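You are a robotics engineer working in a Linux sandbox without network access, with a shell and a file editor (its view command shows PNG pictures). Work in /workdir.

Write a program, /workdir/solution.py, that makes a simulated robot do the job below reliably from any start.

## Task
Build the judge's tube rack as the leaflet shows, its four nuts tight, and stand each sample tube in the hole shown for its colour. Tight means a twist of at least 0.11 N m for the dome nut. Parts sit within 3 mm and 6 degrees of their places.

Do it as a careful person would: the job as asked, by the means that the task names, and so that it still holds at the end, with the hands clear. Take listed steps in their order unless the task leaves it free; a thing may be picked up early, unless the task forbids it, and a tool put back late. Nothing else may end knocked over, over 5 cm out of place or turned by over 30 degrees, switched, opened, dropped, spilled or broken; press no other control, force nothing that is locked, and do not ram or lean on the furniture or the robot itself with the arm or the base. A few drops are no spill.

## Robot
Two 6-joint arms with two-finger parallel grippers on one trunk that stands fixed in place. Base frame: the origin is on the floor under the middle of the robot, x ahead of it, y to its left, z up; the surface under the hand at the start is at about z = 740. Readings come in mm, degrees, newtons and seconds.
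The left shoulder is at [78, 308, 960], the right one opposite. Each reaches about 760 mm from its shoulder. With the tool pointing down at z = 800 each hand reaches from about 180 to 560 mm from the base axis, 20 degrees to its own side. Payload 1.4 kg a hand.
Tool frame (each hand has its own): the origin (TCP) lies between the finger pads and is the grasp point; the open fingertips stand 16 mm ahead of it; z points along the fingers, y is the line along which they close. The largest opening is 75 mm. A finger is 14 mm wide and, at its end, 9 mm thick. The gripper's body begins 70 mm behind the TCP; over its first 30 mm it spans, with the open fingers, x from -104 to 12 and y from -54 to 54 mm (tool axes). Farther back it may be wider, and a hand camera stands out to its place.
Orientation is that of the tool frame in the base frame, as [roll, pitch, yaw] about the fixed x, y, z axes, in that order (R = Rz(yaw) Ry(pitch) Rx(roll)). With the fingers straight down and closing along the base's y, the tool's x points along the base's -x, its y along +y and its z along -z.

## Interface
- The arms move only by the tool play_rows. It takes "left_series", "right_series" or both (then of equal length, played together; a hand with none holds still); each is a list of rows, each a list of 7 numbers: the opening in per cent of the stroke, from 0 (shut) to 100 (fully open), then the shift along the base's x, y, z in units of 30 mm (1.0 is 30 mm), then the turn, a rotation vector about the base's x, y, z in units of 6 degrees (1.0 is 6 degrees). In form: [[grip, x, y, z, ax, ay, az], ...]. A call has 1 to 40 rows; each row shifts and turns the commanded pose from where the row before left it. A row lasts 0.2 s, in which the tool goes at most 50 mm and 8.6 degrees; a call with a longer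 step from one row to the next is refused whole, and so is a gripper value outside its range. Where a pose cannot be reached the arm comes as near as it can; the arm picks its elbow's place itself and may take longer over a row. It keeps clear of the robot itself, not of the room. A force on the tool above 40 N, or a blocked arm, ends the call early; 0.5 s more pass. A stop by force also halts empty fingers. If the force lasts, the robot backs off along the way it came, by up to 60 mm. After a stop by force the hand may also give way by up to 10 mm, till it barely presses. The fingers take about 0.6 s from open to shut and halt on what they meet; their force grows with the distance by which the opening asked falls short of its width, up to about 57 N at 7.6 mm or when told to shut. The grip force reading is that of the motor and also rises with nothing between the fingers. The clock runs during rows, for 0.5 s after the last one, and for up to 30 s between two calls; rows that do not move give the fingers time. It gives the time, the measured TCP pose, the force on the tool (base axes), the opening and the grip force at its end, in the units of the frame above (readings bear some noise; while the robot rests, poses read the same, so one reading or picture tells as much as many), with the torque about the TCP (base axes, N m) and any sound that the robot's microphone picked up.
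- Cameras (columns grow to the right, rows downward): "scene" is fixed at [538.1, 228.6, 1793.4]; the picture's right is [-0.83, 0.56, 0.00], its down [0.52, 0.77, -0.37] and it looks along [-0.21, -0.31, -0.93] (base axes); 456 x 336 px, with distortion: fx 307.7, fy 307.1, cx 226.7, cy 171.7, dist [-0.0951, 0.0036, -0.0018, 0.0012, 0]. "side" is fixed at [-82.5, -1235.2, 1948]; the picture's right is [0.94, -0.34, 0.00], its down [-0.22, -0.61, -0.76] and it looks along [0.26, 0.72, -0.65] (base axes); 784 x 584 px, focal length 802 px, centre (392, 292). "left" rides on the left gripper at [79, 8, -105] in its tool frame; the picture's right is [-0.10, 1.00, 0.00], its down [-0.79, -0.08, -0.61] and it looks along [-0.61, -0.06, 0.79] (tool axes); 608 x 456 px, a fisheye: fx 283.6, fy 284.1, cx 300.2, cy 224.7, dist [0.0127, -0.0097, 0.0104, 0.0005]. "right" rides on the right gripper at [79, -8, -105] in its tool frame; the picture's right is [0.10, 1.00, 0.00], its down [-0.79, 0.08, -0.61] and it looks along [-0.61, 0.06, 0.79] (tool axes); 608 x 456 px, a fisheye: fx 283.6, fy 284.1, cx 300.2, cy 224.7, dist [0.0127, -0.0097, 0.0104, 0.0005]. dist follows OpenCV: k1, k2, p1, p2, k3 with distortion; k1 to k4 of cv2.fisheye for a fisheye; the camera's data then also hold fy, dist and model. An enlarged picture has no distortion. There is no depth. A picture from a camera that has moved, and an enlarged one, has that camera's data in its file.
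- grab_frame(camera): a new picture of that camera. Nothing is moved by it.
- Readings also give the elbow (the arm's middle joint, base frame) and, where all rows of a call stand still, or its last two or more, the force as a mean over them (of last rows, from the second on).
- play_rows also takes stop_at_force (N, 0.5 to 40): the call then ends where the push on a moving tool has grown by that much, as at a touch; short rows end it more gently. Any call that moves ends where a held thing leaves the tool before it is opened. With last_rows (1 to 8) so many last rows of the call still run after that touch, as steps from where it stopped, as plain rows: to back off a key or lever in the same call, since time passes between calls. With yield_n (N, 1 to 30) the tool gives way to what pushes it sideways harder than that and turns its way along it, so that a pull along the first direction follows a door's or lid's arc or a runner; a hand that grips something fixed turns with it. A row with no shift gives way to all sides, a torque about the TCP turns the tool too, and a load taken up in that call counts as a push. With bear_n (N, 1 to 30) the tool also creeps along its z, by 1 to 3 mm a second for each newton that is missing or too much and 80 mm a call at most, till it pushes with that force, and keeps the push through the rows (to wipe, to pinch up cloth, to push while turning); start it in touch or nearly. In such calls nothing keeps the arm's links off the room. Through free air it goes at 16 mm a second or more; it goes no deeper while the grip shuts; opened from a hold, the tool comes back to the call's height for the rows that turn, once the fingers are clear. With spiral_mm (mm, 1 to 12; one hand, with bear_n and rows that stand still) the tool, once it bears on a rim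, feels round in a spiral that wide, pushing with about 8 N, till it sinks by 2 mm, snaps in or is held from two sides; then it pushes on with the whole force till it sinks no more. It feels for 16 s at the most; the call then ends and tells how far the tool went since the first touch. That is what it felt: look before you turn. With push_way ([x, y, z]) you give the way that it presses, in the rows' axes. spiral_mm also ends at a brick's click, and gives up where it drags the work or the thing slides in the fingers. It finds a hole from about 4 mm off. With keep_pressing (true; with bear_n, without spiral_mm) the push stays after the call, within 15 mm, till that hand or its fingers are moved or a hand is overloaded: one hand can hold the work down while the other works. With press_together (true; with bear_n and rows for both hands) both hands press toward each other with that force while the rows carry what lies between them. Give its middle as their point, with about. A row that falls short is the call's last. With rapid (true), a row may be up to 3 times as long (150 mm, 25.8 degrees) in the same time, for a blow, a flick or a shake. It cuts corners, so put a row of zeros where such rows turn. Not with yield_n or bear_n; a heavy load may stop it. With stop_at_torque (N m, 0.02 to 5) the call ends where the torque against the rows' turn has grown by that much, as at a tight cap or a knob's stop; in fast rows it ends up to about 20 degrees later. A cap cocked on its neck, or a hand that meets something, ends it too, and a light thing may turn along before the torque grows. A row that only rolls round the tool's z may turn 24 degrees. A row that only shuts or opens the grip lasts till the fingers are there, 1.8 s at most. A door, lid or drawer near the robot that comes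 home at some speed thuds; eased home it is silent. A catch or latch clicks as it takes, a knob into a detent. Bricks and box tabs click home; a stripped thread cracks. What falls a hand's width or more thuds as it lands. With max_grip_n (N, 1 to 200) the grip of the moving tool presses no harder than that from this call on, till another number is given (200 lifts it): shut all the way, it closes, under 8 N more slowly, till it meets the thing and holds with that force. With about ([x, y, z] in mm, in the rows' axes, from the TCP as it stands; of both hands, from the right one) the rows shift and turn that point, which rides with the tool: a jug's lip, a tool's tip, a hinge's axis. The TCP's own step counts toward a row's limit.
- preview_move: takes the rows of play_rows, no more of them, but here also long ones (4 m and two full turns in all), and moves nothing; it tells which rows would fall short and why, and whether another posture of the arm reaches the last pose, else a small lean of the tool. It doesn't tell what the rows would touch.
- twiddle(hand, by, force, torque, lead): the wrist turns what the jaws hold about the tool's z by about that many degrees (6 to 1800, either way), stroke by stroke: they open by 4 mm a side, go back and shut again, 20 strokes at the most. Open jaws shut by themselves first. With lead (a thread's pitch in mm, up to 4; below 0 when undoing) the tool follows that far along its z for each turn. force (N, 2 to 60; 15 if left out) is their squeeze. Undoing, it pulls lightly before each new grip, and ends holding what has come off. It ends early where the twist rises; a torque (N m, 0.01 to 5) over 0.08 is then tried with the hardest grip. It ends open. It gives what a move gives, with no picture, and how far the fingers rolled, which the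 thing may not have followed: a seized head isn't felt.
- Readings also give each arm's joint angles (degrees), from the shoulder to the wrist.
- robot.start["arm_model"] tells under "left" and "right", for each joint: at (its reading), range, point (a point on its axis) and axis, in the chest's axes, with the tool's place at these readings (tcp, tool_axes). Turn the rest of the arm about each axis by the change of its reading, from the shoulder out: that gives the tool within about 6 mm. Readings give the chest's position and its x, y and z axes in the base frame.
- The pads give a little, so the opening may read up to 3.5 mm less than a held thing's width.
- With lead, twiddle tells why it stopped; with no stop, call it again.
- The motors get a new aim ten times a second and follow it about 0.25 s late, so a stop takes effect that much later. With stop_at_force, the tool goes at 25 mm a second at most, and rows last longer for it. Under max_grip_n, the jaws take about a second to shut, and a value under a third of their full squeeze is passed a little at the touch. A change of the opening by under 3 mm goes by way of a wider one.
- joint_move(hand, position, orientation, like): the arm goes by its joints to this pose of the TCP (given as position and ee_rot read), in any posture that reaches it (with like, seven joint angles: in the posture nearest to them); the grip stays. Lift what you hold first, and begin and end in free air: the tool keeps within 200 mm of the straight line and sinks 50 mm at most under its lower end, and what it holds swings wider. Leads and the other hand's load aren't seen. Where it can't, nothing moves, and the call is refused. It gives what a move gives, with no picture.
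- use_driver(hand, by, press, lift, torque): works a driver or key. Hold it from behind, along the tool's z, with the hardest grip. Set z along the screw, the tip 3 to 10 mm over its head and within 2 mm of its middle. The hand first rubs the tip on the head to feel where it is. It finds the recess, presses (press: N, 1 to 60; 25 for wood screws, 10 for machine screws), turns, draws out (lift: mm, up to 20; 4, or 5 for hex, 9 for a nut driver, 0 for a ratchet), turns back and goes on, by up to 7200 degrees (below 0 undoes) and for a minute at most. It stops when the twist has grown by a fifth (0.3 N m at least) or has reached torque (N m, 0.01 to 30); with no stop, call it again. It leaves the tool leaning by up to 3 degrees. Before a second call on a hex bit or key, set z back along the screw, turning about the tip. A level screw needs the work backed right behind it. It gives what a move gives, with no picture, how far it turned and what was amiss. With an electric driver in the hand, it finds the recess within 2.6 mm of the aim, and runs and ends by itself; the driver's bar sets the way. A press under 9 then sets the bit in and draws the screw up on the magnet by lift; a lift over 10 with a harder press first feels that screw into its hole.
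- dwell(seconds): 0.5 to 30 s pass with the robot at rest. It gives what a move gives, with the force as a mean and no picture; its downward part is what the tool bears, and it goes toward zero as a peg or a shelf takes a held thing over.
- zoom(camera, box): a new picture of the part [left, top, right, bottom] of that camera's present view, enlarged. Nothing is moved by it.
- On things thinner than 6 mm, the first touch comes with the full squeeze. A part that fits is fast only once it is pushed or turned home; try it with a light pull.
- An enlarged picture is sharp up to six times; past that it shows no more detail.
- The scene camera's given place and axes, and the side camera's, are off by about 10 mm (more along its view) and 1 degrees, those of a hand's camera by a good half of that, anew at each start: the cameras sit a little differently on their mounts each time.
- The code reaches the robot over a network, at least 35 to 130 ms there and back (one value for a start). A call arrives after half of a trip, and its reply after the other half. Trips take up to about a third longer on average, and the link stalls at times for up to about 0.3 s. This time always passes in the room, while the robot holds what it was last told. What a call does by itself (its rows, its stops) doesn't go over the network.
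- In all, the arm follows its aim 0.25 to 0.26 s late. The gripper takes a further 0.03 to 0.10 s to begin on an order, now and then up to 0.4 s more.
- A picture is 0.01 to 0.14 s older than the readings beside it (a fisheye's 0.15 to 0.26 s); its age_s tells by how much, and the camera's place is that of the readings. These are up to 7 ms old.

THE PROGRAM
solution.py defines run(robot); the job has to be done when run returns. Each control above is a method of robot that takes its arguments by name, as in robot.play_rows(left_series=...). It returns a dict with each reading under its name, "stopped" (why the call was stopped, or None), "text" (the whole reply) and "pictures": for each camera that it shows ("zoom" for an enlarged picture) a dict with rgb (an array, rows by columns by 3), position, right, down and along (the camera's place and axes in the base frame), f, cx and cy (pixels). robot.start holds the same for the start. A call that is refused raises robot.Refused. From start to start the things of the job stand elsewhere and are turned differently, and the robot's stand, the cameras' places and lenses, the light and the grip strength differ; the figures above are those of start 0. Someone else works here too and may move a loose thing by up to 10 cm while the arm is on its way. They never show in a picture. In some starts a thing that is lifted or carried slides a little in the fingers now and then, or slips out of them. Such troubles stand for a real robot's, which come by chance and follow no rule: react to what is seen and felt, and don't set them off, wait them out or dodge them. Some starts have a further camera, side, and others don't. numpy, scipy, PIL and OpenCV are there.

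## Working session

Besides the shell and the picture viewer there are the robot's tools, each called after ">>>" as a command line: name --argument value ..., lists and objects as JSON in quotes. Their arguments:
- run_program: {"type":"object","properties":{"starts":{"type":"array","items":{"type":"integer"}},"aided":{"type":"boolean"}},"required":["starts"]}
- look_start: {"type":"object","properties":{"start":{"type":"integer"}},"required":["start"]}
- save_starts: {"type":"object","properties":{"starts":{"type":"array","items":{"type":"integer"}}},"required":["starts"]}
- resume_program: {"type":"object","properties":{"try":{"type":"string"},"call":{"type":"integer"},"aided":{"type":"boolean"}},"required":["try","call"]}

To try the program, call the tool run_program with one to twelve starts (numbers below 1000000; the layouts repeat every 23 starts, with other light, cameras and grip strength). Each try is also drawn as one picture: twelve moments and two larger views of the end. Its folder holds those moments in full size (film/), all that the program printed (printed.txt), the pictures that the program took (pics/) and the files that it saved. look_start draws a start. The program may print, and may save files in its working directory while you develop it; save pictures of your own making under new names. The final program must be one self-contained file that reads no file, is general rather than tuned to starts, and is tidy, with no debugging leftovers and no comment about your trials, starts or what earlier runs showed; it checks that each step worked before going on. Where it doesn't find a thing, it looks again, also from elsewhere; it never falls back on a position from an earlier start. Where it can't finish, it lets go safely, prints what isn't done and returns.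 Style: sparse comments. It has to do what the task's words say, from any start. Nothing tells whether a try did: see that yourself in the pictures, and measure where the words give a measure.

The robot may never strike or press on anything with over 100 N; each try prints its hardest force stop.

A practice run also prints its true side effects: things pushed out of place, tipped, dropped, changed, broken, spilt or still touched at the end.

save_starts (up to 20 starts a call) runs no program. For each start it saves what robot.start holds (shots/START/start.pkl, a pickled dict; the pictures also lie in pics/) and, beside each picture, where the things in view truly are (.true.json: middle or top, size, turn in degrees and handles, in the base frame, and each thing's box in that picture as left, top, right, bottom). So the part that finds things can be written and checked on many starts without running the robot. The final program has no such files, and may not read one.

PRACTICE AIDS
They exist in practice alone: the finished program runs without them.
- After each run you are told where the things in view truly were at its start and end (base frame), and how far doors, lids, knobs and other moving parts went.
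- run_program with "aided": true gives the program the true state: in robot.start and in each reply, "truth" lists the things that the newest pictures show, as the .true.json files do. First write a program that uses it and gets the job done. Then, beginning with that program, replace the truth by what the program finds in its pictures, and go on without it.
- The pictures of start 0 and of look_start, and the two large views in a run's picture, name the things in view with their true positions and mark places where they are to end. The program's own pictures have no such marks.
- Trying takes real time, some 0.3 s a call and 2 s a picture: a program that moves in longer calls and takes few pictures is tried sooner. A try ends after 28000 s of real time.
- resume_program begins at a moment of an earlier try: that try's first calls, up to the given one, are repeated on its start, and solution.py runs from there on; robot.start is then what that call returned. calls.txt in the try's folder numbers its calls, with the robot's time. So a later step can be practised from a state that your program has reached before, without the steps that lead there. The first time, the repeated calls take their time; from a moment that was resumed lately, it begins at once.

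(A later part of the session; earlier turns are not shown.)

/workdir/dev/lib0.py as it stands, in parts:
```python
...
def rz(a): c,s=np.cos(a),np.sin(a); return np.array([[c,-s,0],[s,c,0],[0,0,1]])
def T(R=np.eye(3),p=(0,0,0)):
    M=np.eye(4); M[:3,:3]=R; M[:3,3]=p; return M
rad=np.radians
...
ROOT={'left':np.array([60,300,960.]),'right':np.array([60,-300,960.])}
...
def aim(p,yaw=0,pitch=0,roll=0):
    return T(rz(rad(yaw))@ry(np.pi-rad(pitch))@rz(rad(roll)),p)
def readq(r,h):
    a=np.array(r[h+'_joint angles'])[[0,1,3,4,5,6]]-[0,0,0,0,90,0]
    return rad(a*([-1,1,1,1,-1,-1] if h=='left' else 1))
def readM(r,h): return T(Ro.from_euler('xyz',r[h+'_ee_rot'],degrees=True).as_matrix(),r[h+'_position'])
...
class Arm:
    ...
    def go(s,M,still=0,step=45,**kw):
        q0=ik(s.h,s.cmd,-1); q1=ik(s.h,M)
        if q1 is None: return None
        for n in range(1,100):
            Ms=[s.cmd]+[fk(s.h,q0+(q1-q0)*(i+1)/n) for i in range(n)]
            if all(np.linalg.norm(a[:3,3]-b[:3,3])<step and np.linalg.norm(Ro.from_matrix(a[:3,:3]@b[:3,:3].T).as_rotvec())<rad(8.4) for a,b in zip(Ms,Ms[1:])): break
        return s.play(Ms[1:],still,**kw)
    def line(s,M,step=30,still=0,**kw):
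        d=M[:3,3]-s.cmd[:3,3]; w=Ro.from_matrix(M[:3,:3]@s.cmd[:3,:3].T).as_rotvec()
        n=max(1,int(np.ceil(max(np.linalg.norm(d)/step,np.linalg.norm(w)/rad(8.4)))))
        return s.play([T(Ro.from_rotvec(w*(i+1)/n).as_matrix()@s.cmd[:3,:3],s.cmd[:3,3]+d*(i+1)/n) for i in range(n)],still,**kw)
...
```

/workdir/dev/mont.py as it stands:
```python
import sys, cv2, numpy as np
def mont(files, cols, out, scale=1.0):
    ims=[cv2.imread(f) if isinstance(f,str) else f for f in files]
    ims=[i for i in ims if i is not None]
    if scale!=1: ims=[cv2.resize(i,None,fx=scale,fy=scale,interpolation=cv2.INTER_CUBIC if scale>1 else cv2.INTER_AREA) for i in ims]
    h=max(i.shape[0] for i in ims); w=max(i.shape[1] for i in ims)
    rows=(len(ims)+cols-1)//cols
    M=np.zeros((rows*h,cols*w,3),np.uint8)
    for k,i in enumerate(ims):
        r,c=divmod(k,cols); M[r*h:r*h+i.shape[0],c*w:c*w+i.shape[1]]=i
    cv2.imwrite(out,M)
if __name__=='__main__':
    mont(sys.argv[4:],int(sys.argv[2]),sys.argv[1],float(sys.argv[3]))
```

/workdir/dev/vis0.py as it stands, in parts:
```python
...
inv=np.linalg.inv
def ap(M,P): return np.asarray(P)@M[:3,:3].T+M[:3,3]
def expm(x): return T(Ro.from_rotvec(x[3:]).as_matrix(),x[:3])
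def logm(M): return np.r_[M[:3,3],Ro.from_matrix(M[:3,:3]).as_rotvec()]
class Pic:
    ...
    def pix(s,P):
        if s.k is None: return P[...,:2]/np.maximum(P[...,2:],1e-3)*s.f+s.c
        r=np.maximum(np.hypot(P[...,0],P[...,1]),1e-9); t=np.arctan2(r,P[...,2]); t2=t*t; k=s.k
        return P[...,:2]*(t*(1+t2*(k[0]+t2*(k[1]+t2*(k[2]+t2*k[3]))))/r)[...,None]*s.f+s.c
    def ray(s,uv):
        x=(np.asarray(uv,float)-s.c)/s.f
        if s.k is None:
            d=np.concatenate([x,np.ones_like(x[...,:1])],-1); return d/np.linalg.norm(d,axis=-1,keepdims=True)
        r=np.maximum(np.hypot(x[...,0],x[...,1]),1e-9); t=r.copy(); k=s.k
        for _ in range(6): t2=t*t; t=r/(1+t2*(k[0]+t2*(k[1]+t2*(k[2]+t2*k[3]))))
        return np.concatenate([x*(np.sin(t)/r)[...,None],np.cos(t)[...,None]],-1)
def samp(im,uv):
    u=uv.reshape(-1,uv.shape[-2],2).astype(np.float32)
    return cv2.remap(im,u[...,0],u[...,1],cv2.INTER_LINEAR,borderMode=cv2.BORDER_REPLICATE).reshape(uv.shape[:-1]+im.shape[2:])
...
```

View /workdir/dev/m.png

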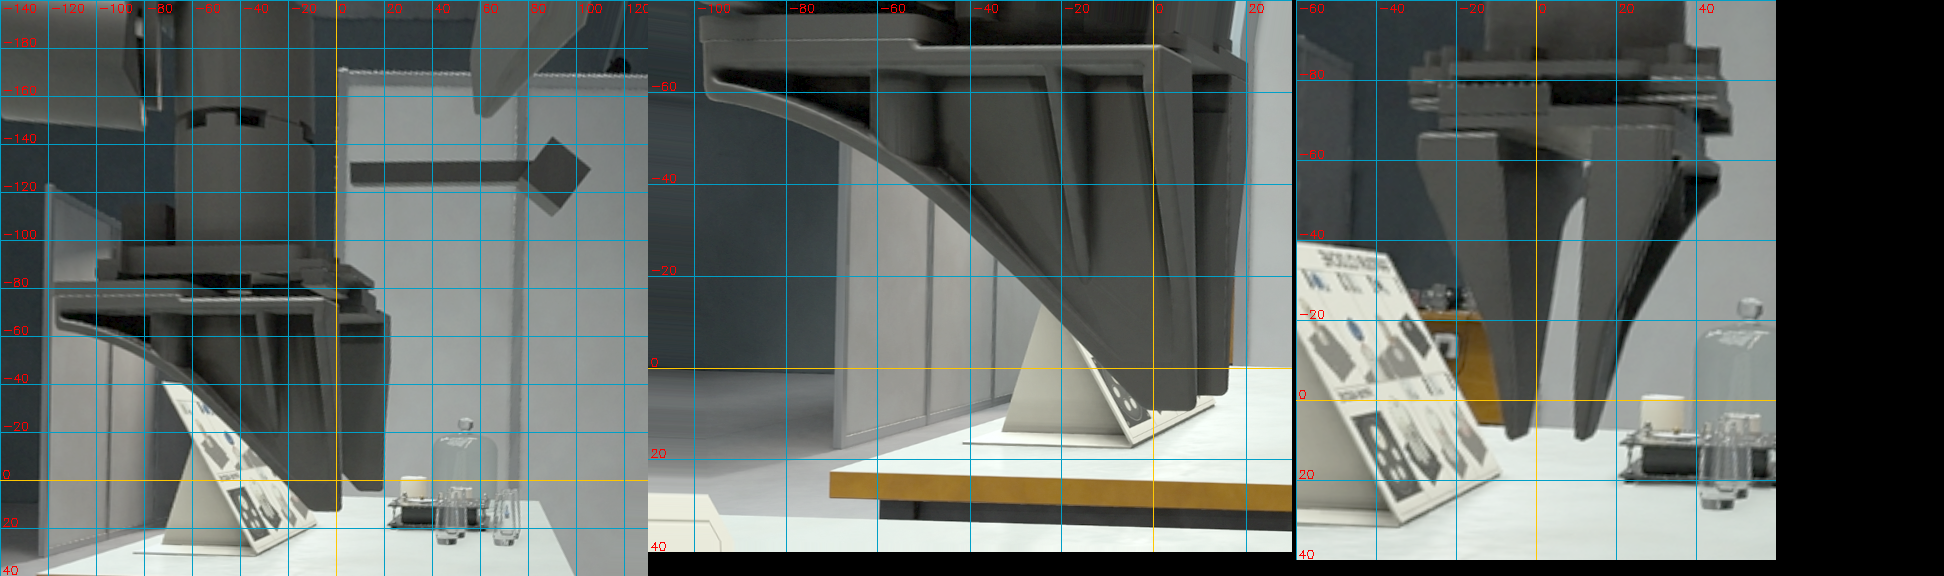

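```bash
cd /workdir
cat dev/lib0.py > solution.py; sed 1d dev/vis0.py >> solution.py; cat >> solution.py <<'EOF'
def run(robot):
    import os,socket
    print(os.getcwd(),socket.gethostname(),os.path.exists('/workdir/dev/lib0.py'),os.cpu_count())
    A={h:Arm(robot,h) for h in ROOT}; L,R=A['left'],A['right']; log=[]
    sd=Pic(robot.start['pictures']['side'])
    nuts=[]
    for uv in ((323,397),(473,481),(602,401),(536,241)):
        d=sd.M[:3,:3]@sd.ray(uv); nuts.append(sd.M[:3,3]+d*(748-sd.M[2,3])/d[2])
    print(np.array(nuts).round())
    fe=Pic(robot.start['pictures']['left'])
    def shot(a,P,w,cam=None):
        X=inv(readM(robot.start,a.h))@Pic(robot.start['pictures'][a.h]).M
        u=fe.pix(ap(inv(readM(a.r,a.h)@X),P)); u=np.clip(u,w,[608-w,456-w])
        g=robot.zoom(camera=a.h,box=[int(v) for v in (u[0]-w,u[1]-w,u[0]+w,u[1]+w)])
        log.append(dict(pic=g['pictures']['zoom'],M=readM(a.r,a.h),q=readq(a.r,a.h)))
    R.go(aim([250,-450,990],-20))
    assert L.go(aim([330,90,880],-60,20),still=1); shot(L,(352,1,770),110)
    assert L.go(aim([340,60,860],-60,55),still=1); shot(L,(352,1,770),110)
    assert L.go(aim([400,110,920],-60,55),still=1)
    assert L.go(aim([400,-20,850],-40,60),still=1); shot(L,nuts[0],35)
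    assert L.go(aim([400,110,920],-40,20),still=1)
    n=nuts[2]
    assert L.go(aim(n+[-20,0,70],0,45),still=1); shot(L,n,45)
    assert L.go(aim(n+[-20,0,40],0,50),still=1); shot(L,n,45)
    n=nuts[3]
    assert L.go(aim(n+[100,0,120],0,0),still=1)
    assert L.go(aim(n+[0,0,60],10,0),still=1); shot(L,n,45)
    assert L.go(aim(n+[60,0,60],10,0),still=1); shot(L,n,45)
    n=np.array([313,214,747])
    assert L.go(aim(n+[0,0,70],-10,0),still=1); shot(L,n,60)
    pickle.dump(log,open('log.pkl','wb'))
EOF
```

```text
(no output)
```

>>> run_program --starts '[1]'

```text
start 1: the program ran to its end; ended at 21 s after 20 calls; force stops 0; side effects: none; picture: runs/008_start1/film.png
truly, at the start (base frame, mm): rack base middle [352.0, 1.0, 779.0], turned -148.0 degrees; short spacer middle [483.0, 324.0, 755.0], turned 112.0 degrees; long spacer middle [293.0, 168.0, 759.0], turned -58.0 degrees; short spacer middle [601.0, 416.0, 747.0], turned -83.0 degrees; long spacer middle [317.0, 287.0, 759.0], turned -167.0 degrees; short spacer middle [313.0, 214.0, 747.0], turned -167.0 degrees; long spacer middle [396.0, 205.0, 767.0], turned 69.0 degrees; short spacer middle [675.0, 289.0, 747.0], turned -85.0 degrees; long spacer middle [618.0, 201.0, 759.0], turned -26.0 degrees; holed acrylic plate middle [508.0, 63.0, 756.0], turned -92.0 degrees; holed acrylic plate middle [598.0, 60.0, 756.0], turned -92.0 degrees; blue-capped sample tube middle [363.0, -178.0, 802.0], turned -68.0 degrees; blue-capped sample tube middle [333.0, -238.0, 802.0], turned -68.0 degrees; green-capped sample tube middle [300.0, -155.0, 802.0], turned -68.0 degrees; green-capped sample tube middle [379.0, -220.0, 802.0], turned -68.0 degrees; yellow-capped sample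 tube middle [346.0, -136.0, 802.0], turned -68.0 degrees
truly, at the end (base frame, mm): rack base middle [352.0, 1.0, 779.0], turned -148.0 degrees; short spacer middle [483.0, 324.0, 755.0], turned 112.0 degrees; long spacer middle [293.0, 168.0, 759.0], turned -58.0 degrees; short spacer middle [601.0, 416.0, 747.0], turned -83.0 degrees; long spacer middle [317.0, 287.0, 759.0], turned -167.0 degrees; short spacer middle [313.0, 214.0, 747.0], turned -167.0 degrees; long spacer middle [396.0, 205.0, 767.0], turned 69.0 degrees; short spacer middle [675.0, 289.0, 747.0], turned -85.0 degrees; long spacer middle [618.0, 201.0, 759.0], turned -26.0 degrees; holed acrylic plate middle [508.0, 63.0, 756.0], turned -92.0 degrees; holed acrylic plate middle [598.0, 60.0, 756.0], turned -92.0 degrees; blue-capped sample tube middle [363.0, -178.0, 802.0], turned -68.0 degrees; blue-capped sample tube middle [333.0, -238.0, 802.0], turned -68.0 degrees; green-capped sample tube middle [300.0, -155.0, 802.0], turned -68.0 degrees; green-capped sample tube middle [379.0, -220.0, 802.0], turned -68.0 degrees; yellow-capped sample tube middle [346.0, -136.0, 802.0], turned -68.0 degrees
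/workdir/runs/008_start1 vm True 2
[[494. -57. 748.]
 [673. 114. 748.]
 [607. 337. 748.]
 [285. 368. 748.]]
```

```bash
cd /workdir; python3 dev/mont.py dev/m.png 4 0.8 runs/008_start1/pics/*_zoom.png; cd dev; python3 -c "
from vis0 import *
for h in ROOT:
  D=[e for e in pickle.load(open('cal1.pkl','rb')) if e['h']==h]
  x=np.array([logm(inv(D[0]['X'])@e['X']) for e in D]); print(x[:,:3].std(0),np.degrees(x[:,3:].std(0)))
"
```

```text
[0.29 0.26 0.26] [0.04 0.04 0.05]
[0.4  0.32 0.51] [0.05 0.04 0.02]
```

View /workdir/dev/m.png

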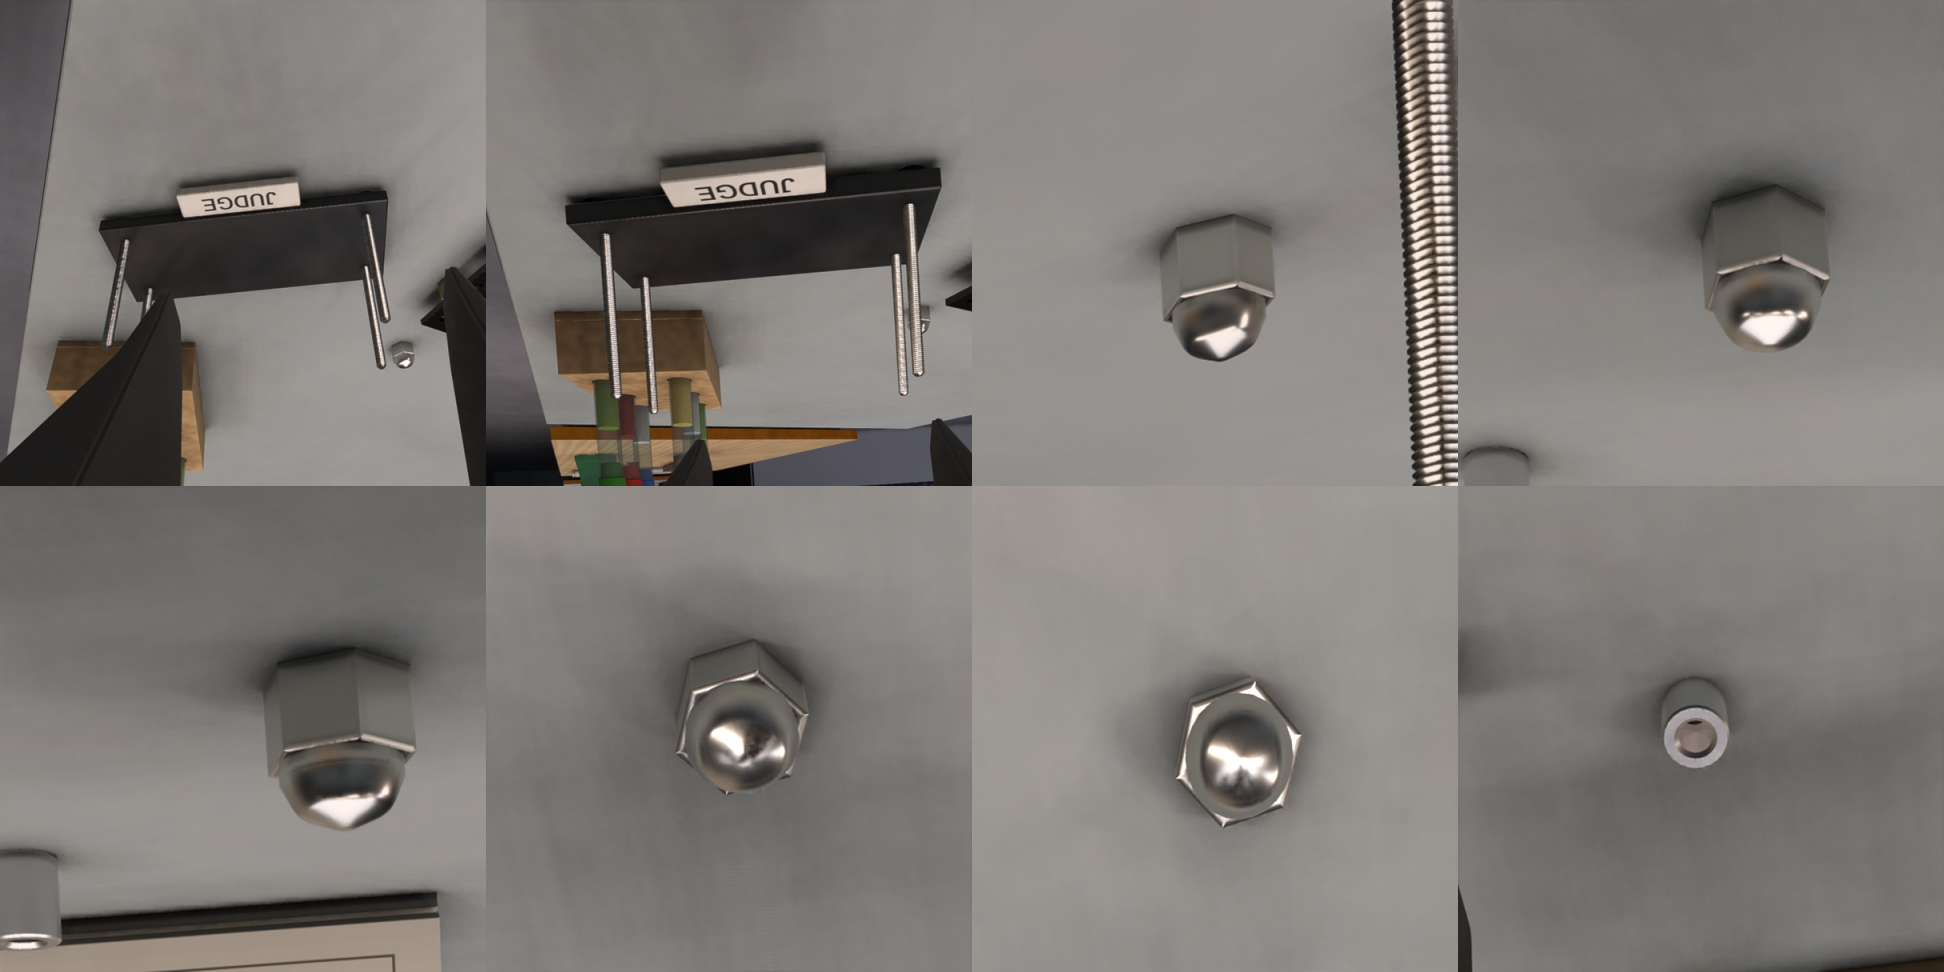

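```bash
cd /workdir/dev; cat > geo1.py <<'EOF'
from vis0 import *
from mont import mont
log=pickle.load(open('../runs/008_start1/log.pkl','rb'))
im=log[1]['pic']['rgb'][180:540,60:608,::-1]
im=cv2.resize(np.uint8(255*(im/255.)**0.6),None,fx=3,fy=3,interpolation=cv2.INTER_CUBIC)
for v in range(0,608,50):
    cv2.putText(im,str(v),(int((v-60+.5)*3),12),0,0.4,(0,0,255)); cv2.line(im,(int((v-60+.5)*3),0),(int((v-60+.5)*3),25),(0,0,255))
    cv2.putText(im,str(v),(0,int((v-180+.5)*3)),0,0.4,(0,0,255)); cv2.line(im,(0,int((v-180+.5)*3)),(25,int((v-180+.5)*3)),(0,0,255))
cv2.imwrite('m.png',im)
EOF
python3 geo1.py
```

```text
(no output)
```

View /workdir/dev/m.png

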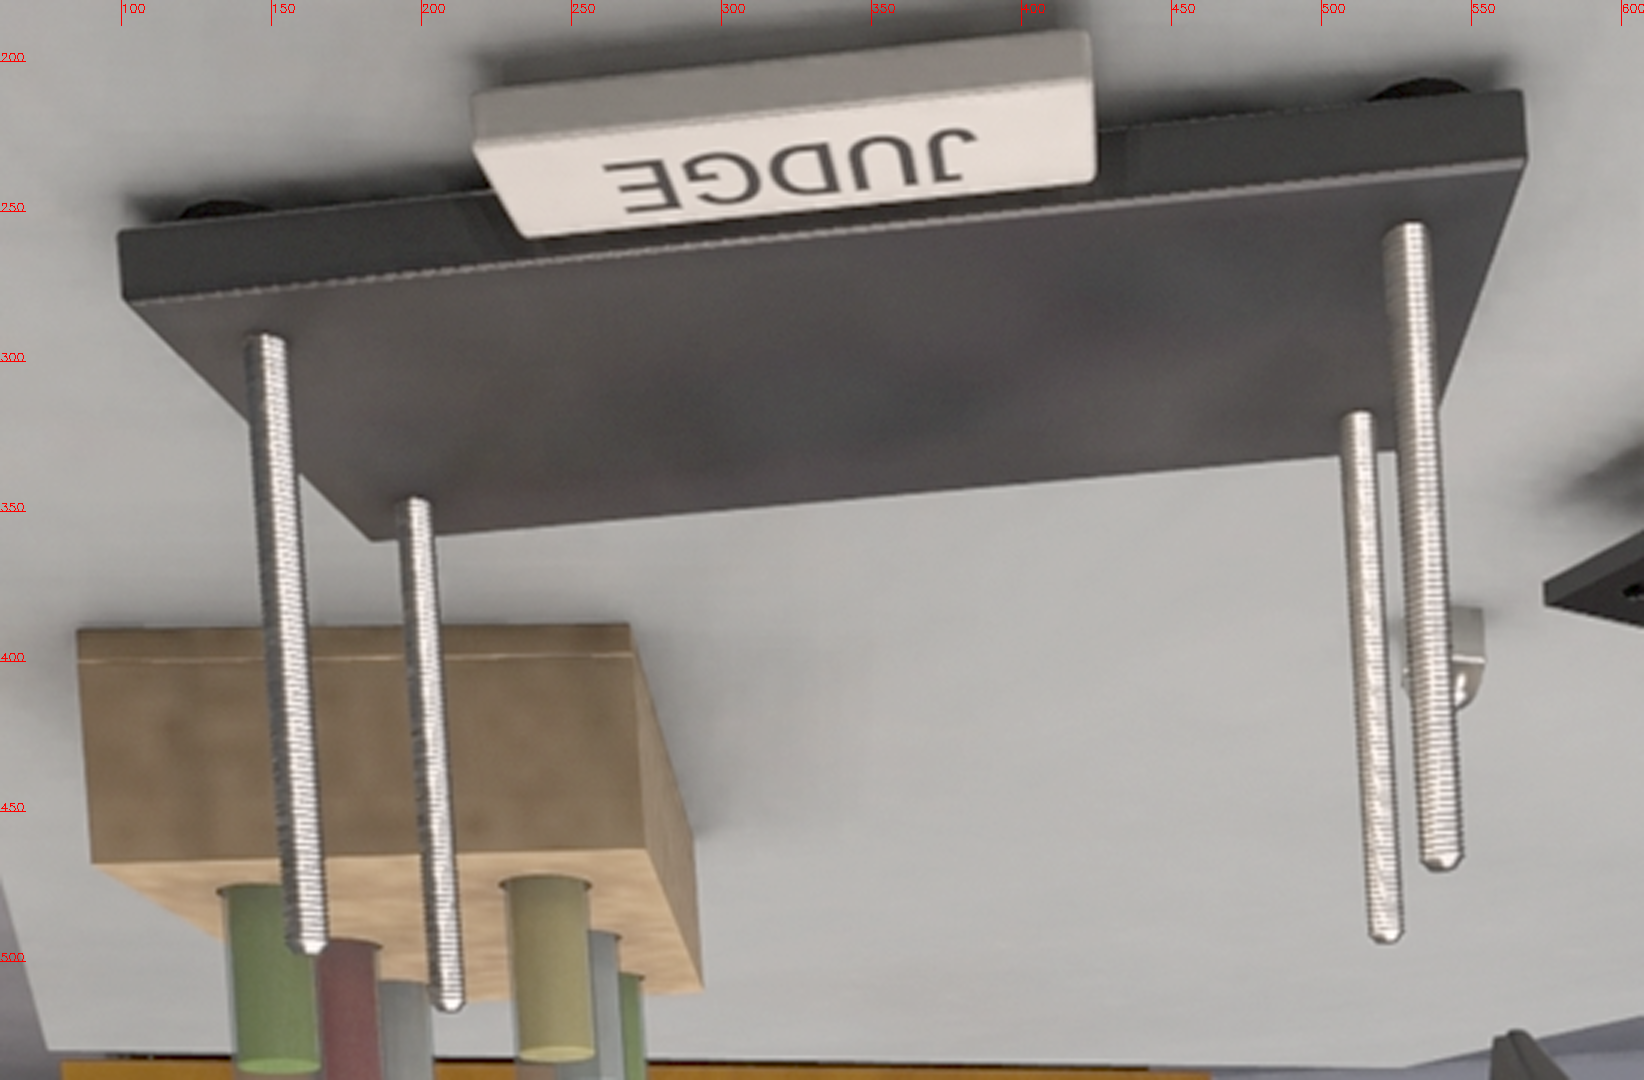

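```bash
cd /workdir/dev; cat > geo2.py <<'EOF'
from vis0 import *
log=pickle.load(open('../runs/008_start1/log.pkl','rb'))
pic=Pic(log[1]['pic'])
U=lambda x,y:(x/3-.5+60,y/3-.5+180)
# base frame: label at -y, z=0 at top face
def pts(v):
    H,th,lz,lt,lw,ly,fz=v
    return [((-74,-29,0),U(1528,160)),((74,-29,0),U(124,303)),((74,29,0),U(372,542)),((-74,-29,-th),U(1523,89)),((74,-29,-th),U(118,231)),
     ((-63,-19,0),U(1406,231)),((63,-19,0),U(265,342)),((63,19,0),U(414,503)),((-63,19,0),U(1357,417)),
     ((-63,-19,H),U(1442,868)),((63,-19,H),U(309,952)),((63,19,H),U(448,1010)),((-63,19,H),U(1386,941)),
     ((-lw,-ly,lz),U(1091,76)),((lw,-ly,lz),U(475,146)),((lw,-29,lz),U(523,240)),((-lw,-29,lz),U(1097,181)),((-lw,-ly,lz-lt),U(1087,29)),((lw,-ly,lz-lt),U(471,96))]
M0=inv(pic.M)@T(rz(rad(-148+180)),(352,1,752))
best=None
for a in (0,180):
    M0=inv(pic.M)@T(rz(rad(-148+a)),(352,1,752))
    def res(x):
        P,u=zip(*pts(x[6:])); return (pic.pix(ap(M0@expm(x[:6]),np.array(P,float)))-np.array(u)).ravel()
    o=least_squares(res,np.r_[np.zeros(6),67,8,-2,6,30,43,0]); print(a,o.cost,o.x[:3],np.degrees(o.x[3:6]),o.x[6:]); 
    if o.cost<50: print(o.fun.round(1))
EOF
python3 geo2.py
```

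```text
0 10.491603168667563 [-1.05 14.38 -1.29] [ 1.68  0.74 -2.33] [68.38  7.07 -2.15  4.71 29.87 43.07  0.  ]
[ 0.5 -0.4 -1.2 -1.6 -0.1  0.8  0.8 -0.1 -0.8  0.1 -0.8  0.5  1.6  0.2  1.   0.3 -0.6  0.5 -0.1 -0.3  1.   0.4  1.  -0.1  0.2 -0.1 -0.   1.5 -1.1 -0.6  0.8
 -0.9 -1.  -0.1  0.2  0.4 -0.8 -0.4]
180 10.491603167673187 [  1.05 -14.38  -1.29] [ -1.14   2.6  177.64] [68.38  7.07 -2.15  4.71 29.87 43.07  0.  ]
[ 0.5 -0.4 -1.2 -1.6 -0.1  0.8  0.8 -0.1 -0.8  0.1 -0.8  0.5  1.6  0.2  1.   0.3 -0.6  0.5 -0.1 -0.3  1.   0.4  1.  -0.1  0.2 -0.1 -0.   1.5 -1.1 -0.6  0.8
 -0.9 -1.  -0.1  0.2  0.4 -0.8 -0.4]
```

```bash
cd /workdir
cd dev; cat > fing0.py <<'EOF'
from vis0 import *
from mont import mont
log=pickle.load(open('../runs/005_start1/log.pkl','rb')) if False else None
import json
ims=[]
for s,h in ((1,'left'),(7,'right')):
    log=[e for e in pickle.load(open(f'../runs/006_start{s}/log.pkl','rb')) if e['h']==h]
    pic=Pic(log[0]['pic']); med=np.percentile([Pic(e['pic']).g for e in log],75,axis=0).astype(np.float32)
    X=inv(log[0]['M'])@pic.M
    im=cv2.cvtColor(cv2.resize(np.uint8(med[165:305,130:480]),None,fx=5,fy=5,interpolation=cv2.INTER_CUBIC),cv2.COLOR_GRAY2BGR)
    for sg in (1,-1):
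        for poly in ([(12,57.5,-66),(12,42,16),(12,37.5,16),(1,37.5,16),(-50,37.5,-38)],):
            P=np.array(poly,float)*[1,sg,1]; P=np.concatenate([np.linspace(a,b,10) for a,b in zip(P,P[1:])])
            u=(pic.pix(ap(inv(X),P))-[130,165]+.5)*5-.5
            cv2.polylines(im,[np.int32(u)],False,(0,0,255),1)
    ims.append(im)
mont(ims,1,'m.png',0.9)
EOF
python3 fing0.py
```

```text
(no output)
```

View /workdir/dev/m.png

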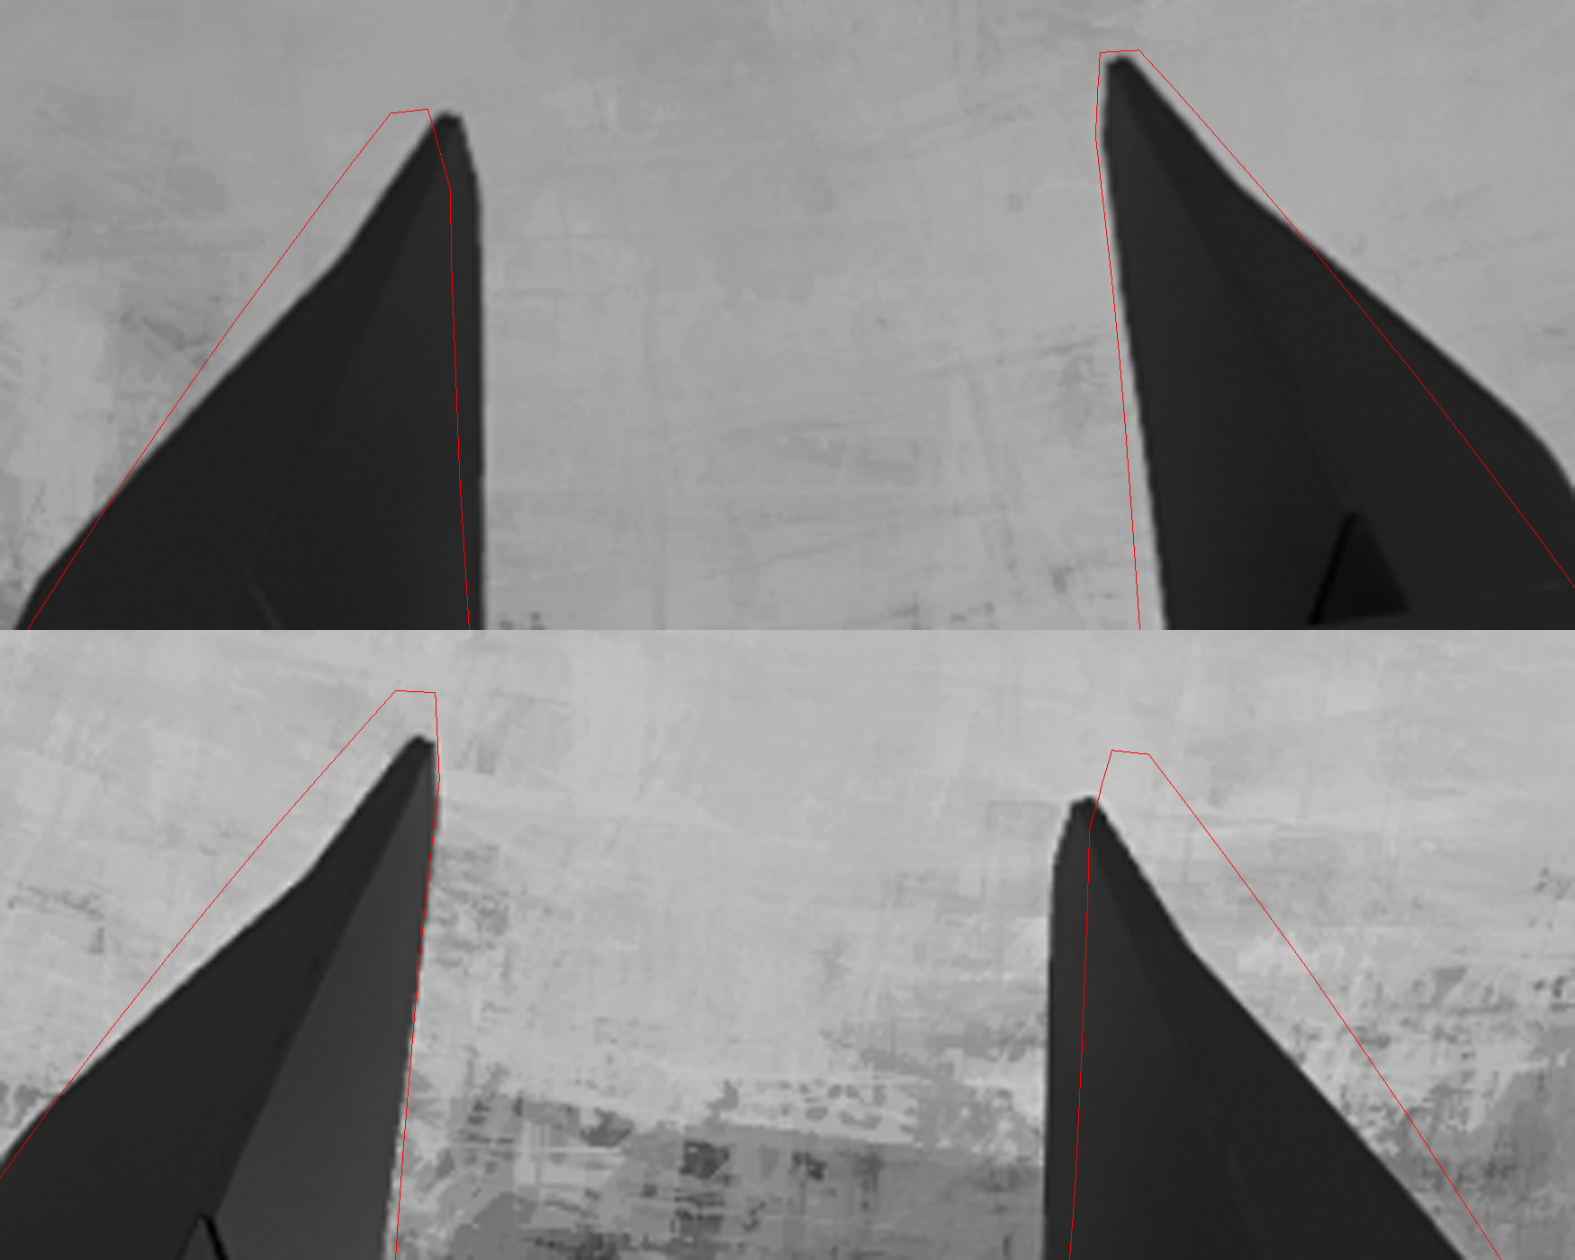

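```bash
cd /workdir/dev; cat > fing1.py <<'EOF'
from vis0 import *
from mont import mont
import json,glob
from scipy.sparse import lil_matrix
groups=[]
for s in range(23):
    st=pickle.load(open(f'../shots/{s}/start.pkl','rb'))
    for h in ROOT:
        p=Pic(st['pictures'][h]); groups.append(dict(X=inv(readM(st,h))@p.M,pics=[(p,75)],n=(s,h)))
g=groups[2]
for f,op in zip(sorted(glob.glob('../runs/005_start1/pics/*_zoom.json')),(75,22.5,0)):
    d=json.load(open(f)); d['rgb']=cv2.imread(f[:-4]+'png')[:,:,::-1]; g['pics'].append((Pic(d),op))
V0=np.array([(12,17,-35),(12,6,-10),(12,2.5,15),(11,0.3,16),(1,0,16),(-35,1,-22)],float)
segs=[(0,1,8),(1,2,8),(2,3,2),(3,4,3),(4,5,10)]
def model(V,op):
    P=[];D=[];S=[]
    for sg in (1,-1):
        W=(V+[0,op/2,0])*[1,sg,1]
        for a,b,n in segs:
            if op<5 and a>=2: continue
            if op<30 and a==4 : pass
            for t in np.linspace(0.15,0.85,n): P.append(W[a]+(W[b]-W[a])*t); D.append((W[b]-W[a])*sg)
    D=np.array(D); return np.array(P),D/np.linalg.norm(D,axis=1,keepdims=True)
def find(p,M,P,D,w):
    uv=p.pix(ap(M,P)); t=p.pix(ap(M,P+0.1*D))-uv; n=np.c_[t[:,1],-t[:,0]]; n/=-np.linalg.norm(n,axis=1,keepdims=True)
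    s=np.arange(-w-1,w+1.01,0.5); pr=samp(p.g,uv[:,None]+n[:,None]*s[None,:,None])
    G=(pr[:,2:]-pr[:,:-2]); s=s[1:-1]
    i=np.clip(np.argmax(G*np.exp(-0.5*(s/w)**2),1),1,len(s)-2); k=np.arange(len(P))
    a,b,c=G[k,i-1],G[k,i],G[k,i+1]
    d=s[i]+0.5*np.clip(0.5*(a-c)/np.minimum(a-2*b+c,-1e-6),-1,1)
    return uv+n*d[:,None],n,(b>8)&(uv.min(1)>3)&(uv.max(1)<604)
SM=np.array([4,4,4,.009,.009,.009]); N=len(groups); x=np.zeros(N*6+18)
from itertools import product
for gi,g in enumerate(groups):
    p,op=g['pics'][0]; P,D=model(V0,op); best=(-1,)
    gb=cv2.GaussianBlur(p.g,(0,0),1.5); G=np.dstack([cv2.Sobel(gb,cv2.CV_32F,1,0),cv2.Sobel(gb,cv2.CV_32F,0,1)]); G/=np.linalg.norm(G,axis=2,keepdims=True)+40
    _,n,_=find(p,inv(g['X']),P,D,2); o=np.array(list(product(np.arange(-12,13,1.),np.arange(-12,13,1.),np.arange(-12,13,3.))))
    sc=np.sum(samp(G,p.pix(ap(inv(g['X']),P)[None]-o[:,None]))*n,(1,2)); x[gi*6:gi*6+3]=o[np.argmax(sc)]/4
for it,w in enumerate((5,4,3,2,2,2)):
    V=V0+x[-18:].reshape(6,3)*4; obs=[]
    for gi,g in enumerate(groups):
        M=inv(g['X']@expm(x[gi*6:gi*6+6]*SM))
        for p,op in g['pics']: obs.append((gi,p,op,*find(p,M,*model(V,op),w*(2 if p.k is None else 1))))
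    def res(x):
        V=V0+x[-18:].reshape(6,3)*4; mo={op:model(V,op)[0] for op in (75,22.5,0)}
        return np.concatenate([(np.sum((p.pix(ap(inv(groups[gi]['X']@expm(x[gi*6:gi*6+6]*SM)),mo[op]))-z)*n,1)*ok)/0.3 for gi,p,op,z,n,ok in obs]+[x])
    S=lil_matrix((len(res(x)),len(x)),dtype=int); r=0
    for gi,p,op,z,n,ok in obs: S[r:r+len(z),gi*6:gi*6+6]=1; S[r:r+len(z),-18:]=1; r+=len(z)
    for i in range(len(x)): S[r+i,i]=1
    for k in range(3):
        r0=res(x); J=np.zeros(S.shape); Sd=S.toarray()
        for j in range(6):
            e=np.zeros(len(x)); e[j:N*6:6]=1e-4; d=(res(x+e)-r0)/1e-4; J[:,j:N*6:6]=d[:,None]*Sd[:,j:N*6:6]
        for j in range(N*6,len(x)):
            e=np.zeros(len(x)); e[j]=1e-4; J[:,j]=(res(x+e)-r0)/1e-4
        W=1/(1+(r0/(w*0.6))**2); W[-len(x):]=1
        x=x-np.linalg.solve(J.T@(J*W[:,None]),J.T@(W*r0))
    print(w,np.median(abs(r0[:-len(x)]))*0.3)
print(V0+x[-18:].reshape(6,3)*4); m=x[:-18].reshape(-1,6)*SM; print(m.mean(0),m.std(0)[:3],np.degrees(m.std(0)[3:]))
for i in (0,1,2,3,14,15): print(groups[i]['n'],m[i,:3],np.degrees(m[i,3:]))
V=V0+x[-18:].reshape(6,3)*4; ims=[]
for p,op in groups[2]['pics'][1:]:
    im=p.rgb[:,:,::-1].copy()
    for sg in (1,-1): cv2.polylines(im,[np.int32(p.pix(ap(inv(groups[2]['X']@expm(m[2])),(V+[0,op/2,0])*[1,sg,1]))*16)],False,(0,0,255),1,cv2.LINE_AA,4)
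    ims.append(im[150:500])
mont(ims,3,'m.png')
EOF
time python3 fing1.py
```

```text
5 0.13725825153586385
4 0.12038115035008913
3 0.10880258331141404
2 0.10200069613725425
2 0.1026159437039061
2 0.10158653893723445
[[  8.47  15.64 -35.65]
 [  7.72   6.88 -12.58]
 [  6.69   2.73  16.08]
 [  5.68   0.22  16.47]
 [ -6.44  -0.19  14.01]
 [-36.08   1.   -21.25]]
[-0.65 -0.47 -0.28  0.    0.    0.  ] [2.93 2.9  6.55] [0.37 0.34 0.28]
(0, 'left') [0.66 3.54 2.75] [-0.05  0.37  0.23]
(0, 'right') [-5.99 -0.08 -5.59] [ 0.27 -0.38 -0.11]
(1, 'left') [-1.86  4.92 -3.46] [ 0.02 -0.26  0.1 ]
(1, 'right') [ 1.86 -1.78  0.05] [-0.23  0.45  0.32]
(7, 'left') [-2.81 -0.87  4.47] [0.1  0.38 0.02]
(7, 'right') [ 0.55 -0.53 -6.07] [-0.3   0.36 -0.44]
real	0m10.513s
user	0m11.901s
sys	0m1.327s
```

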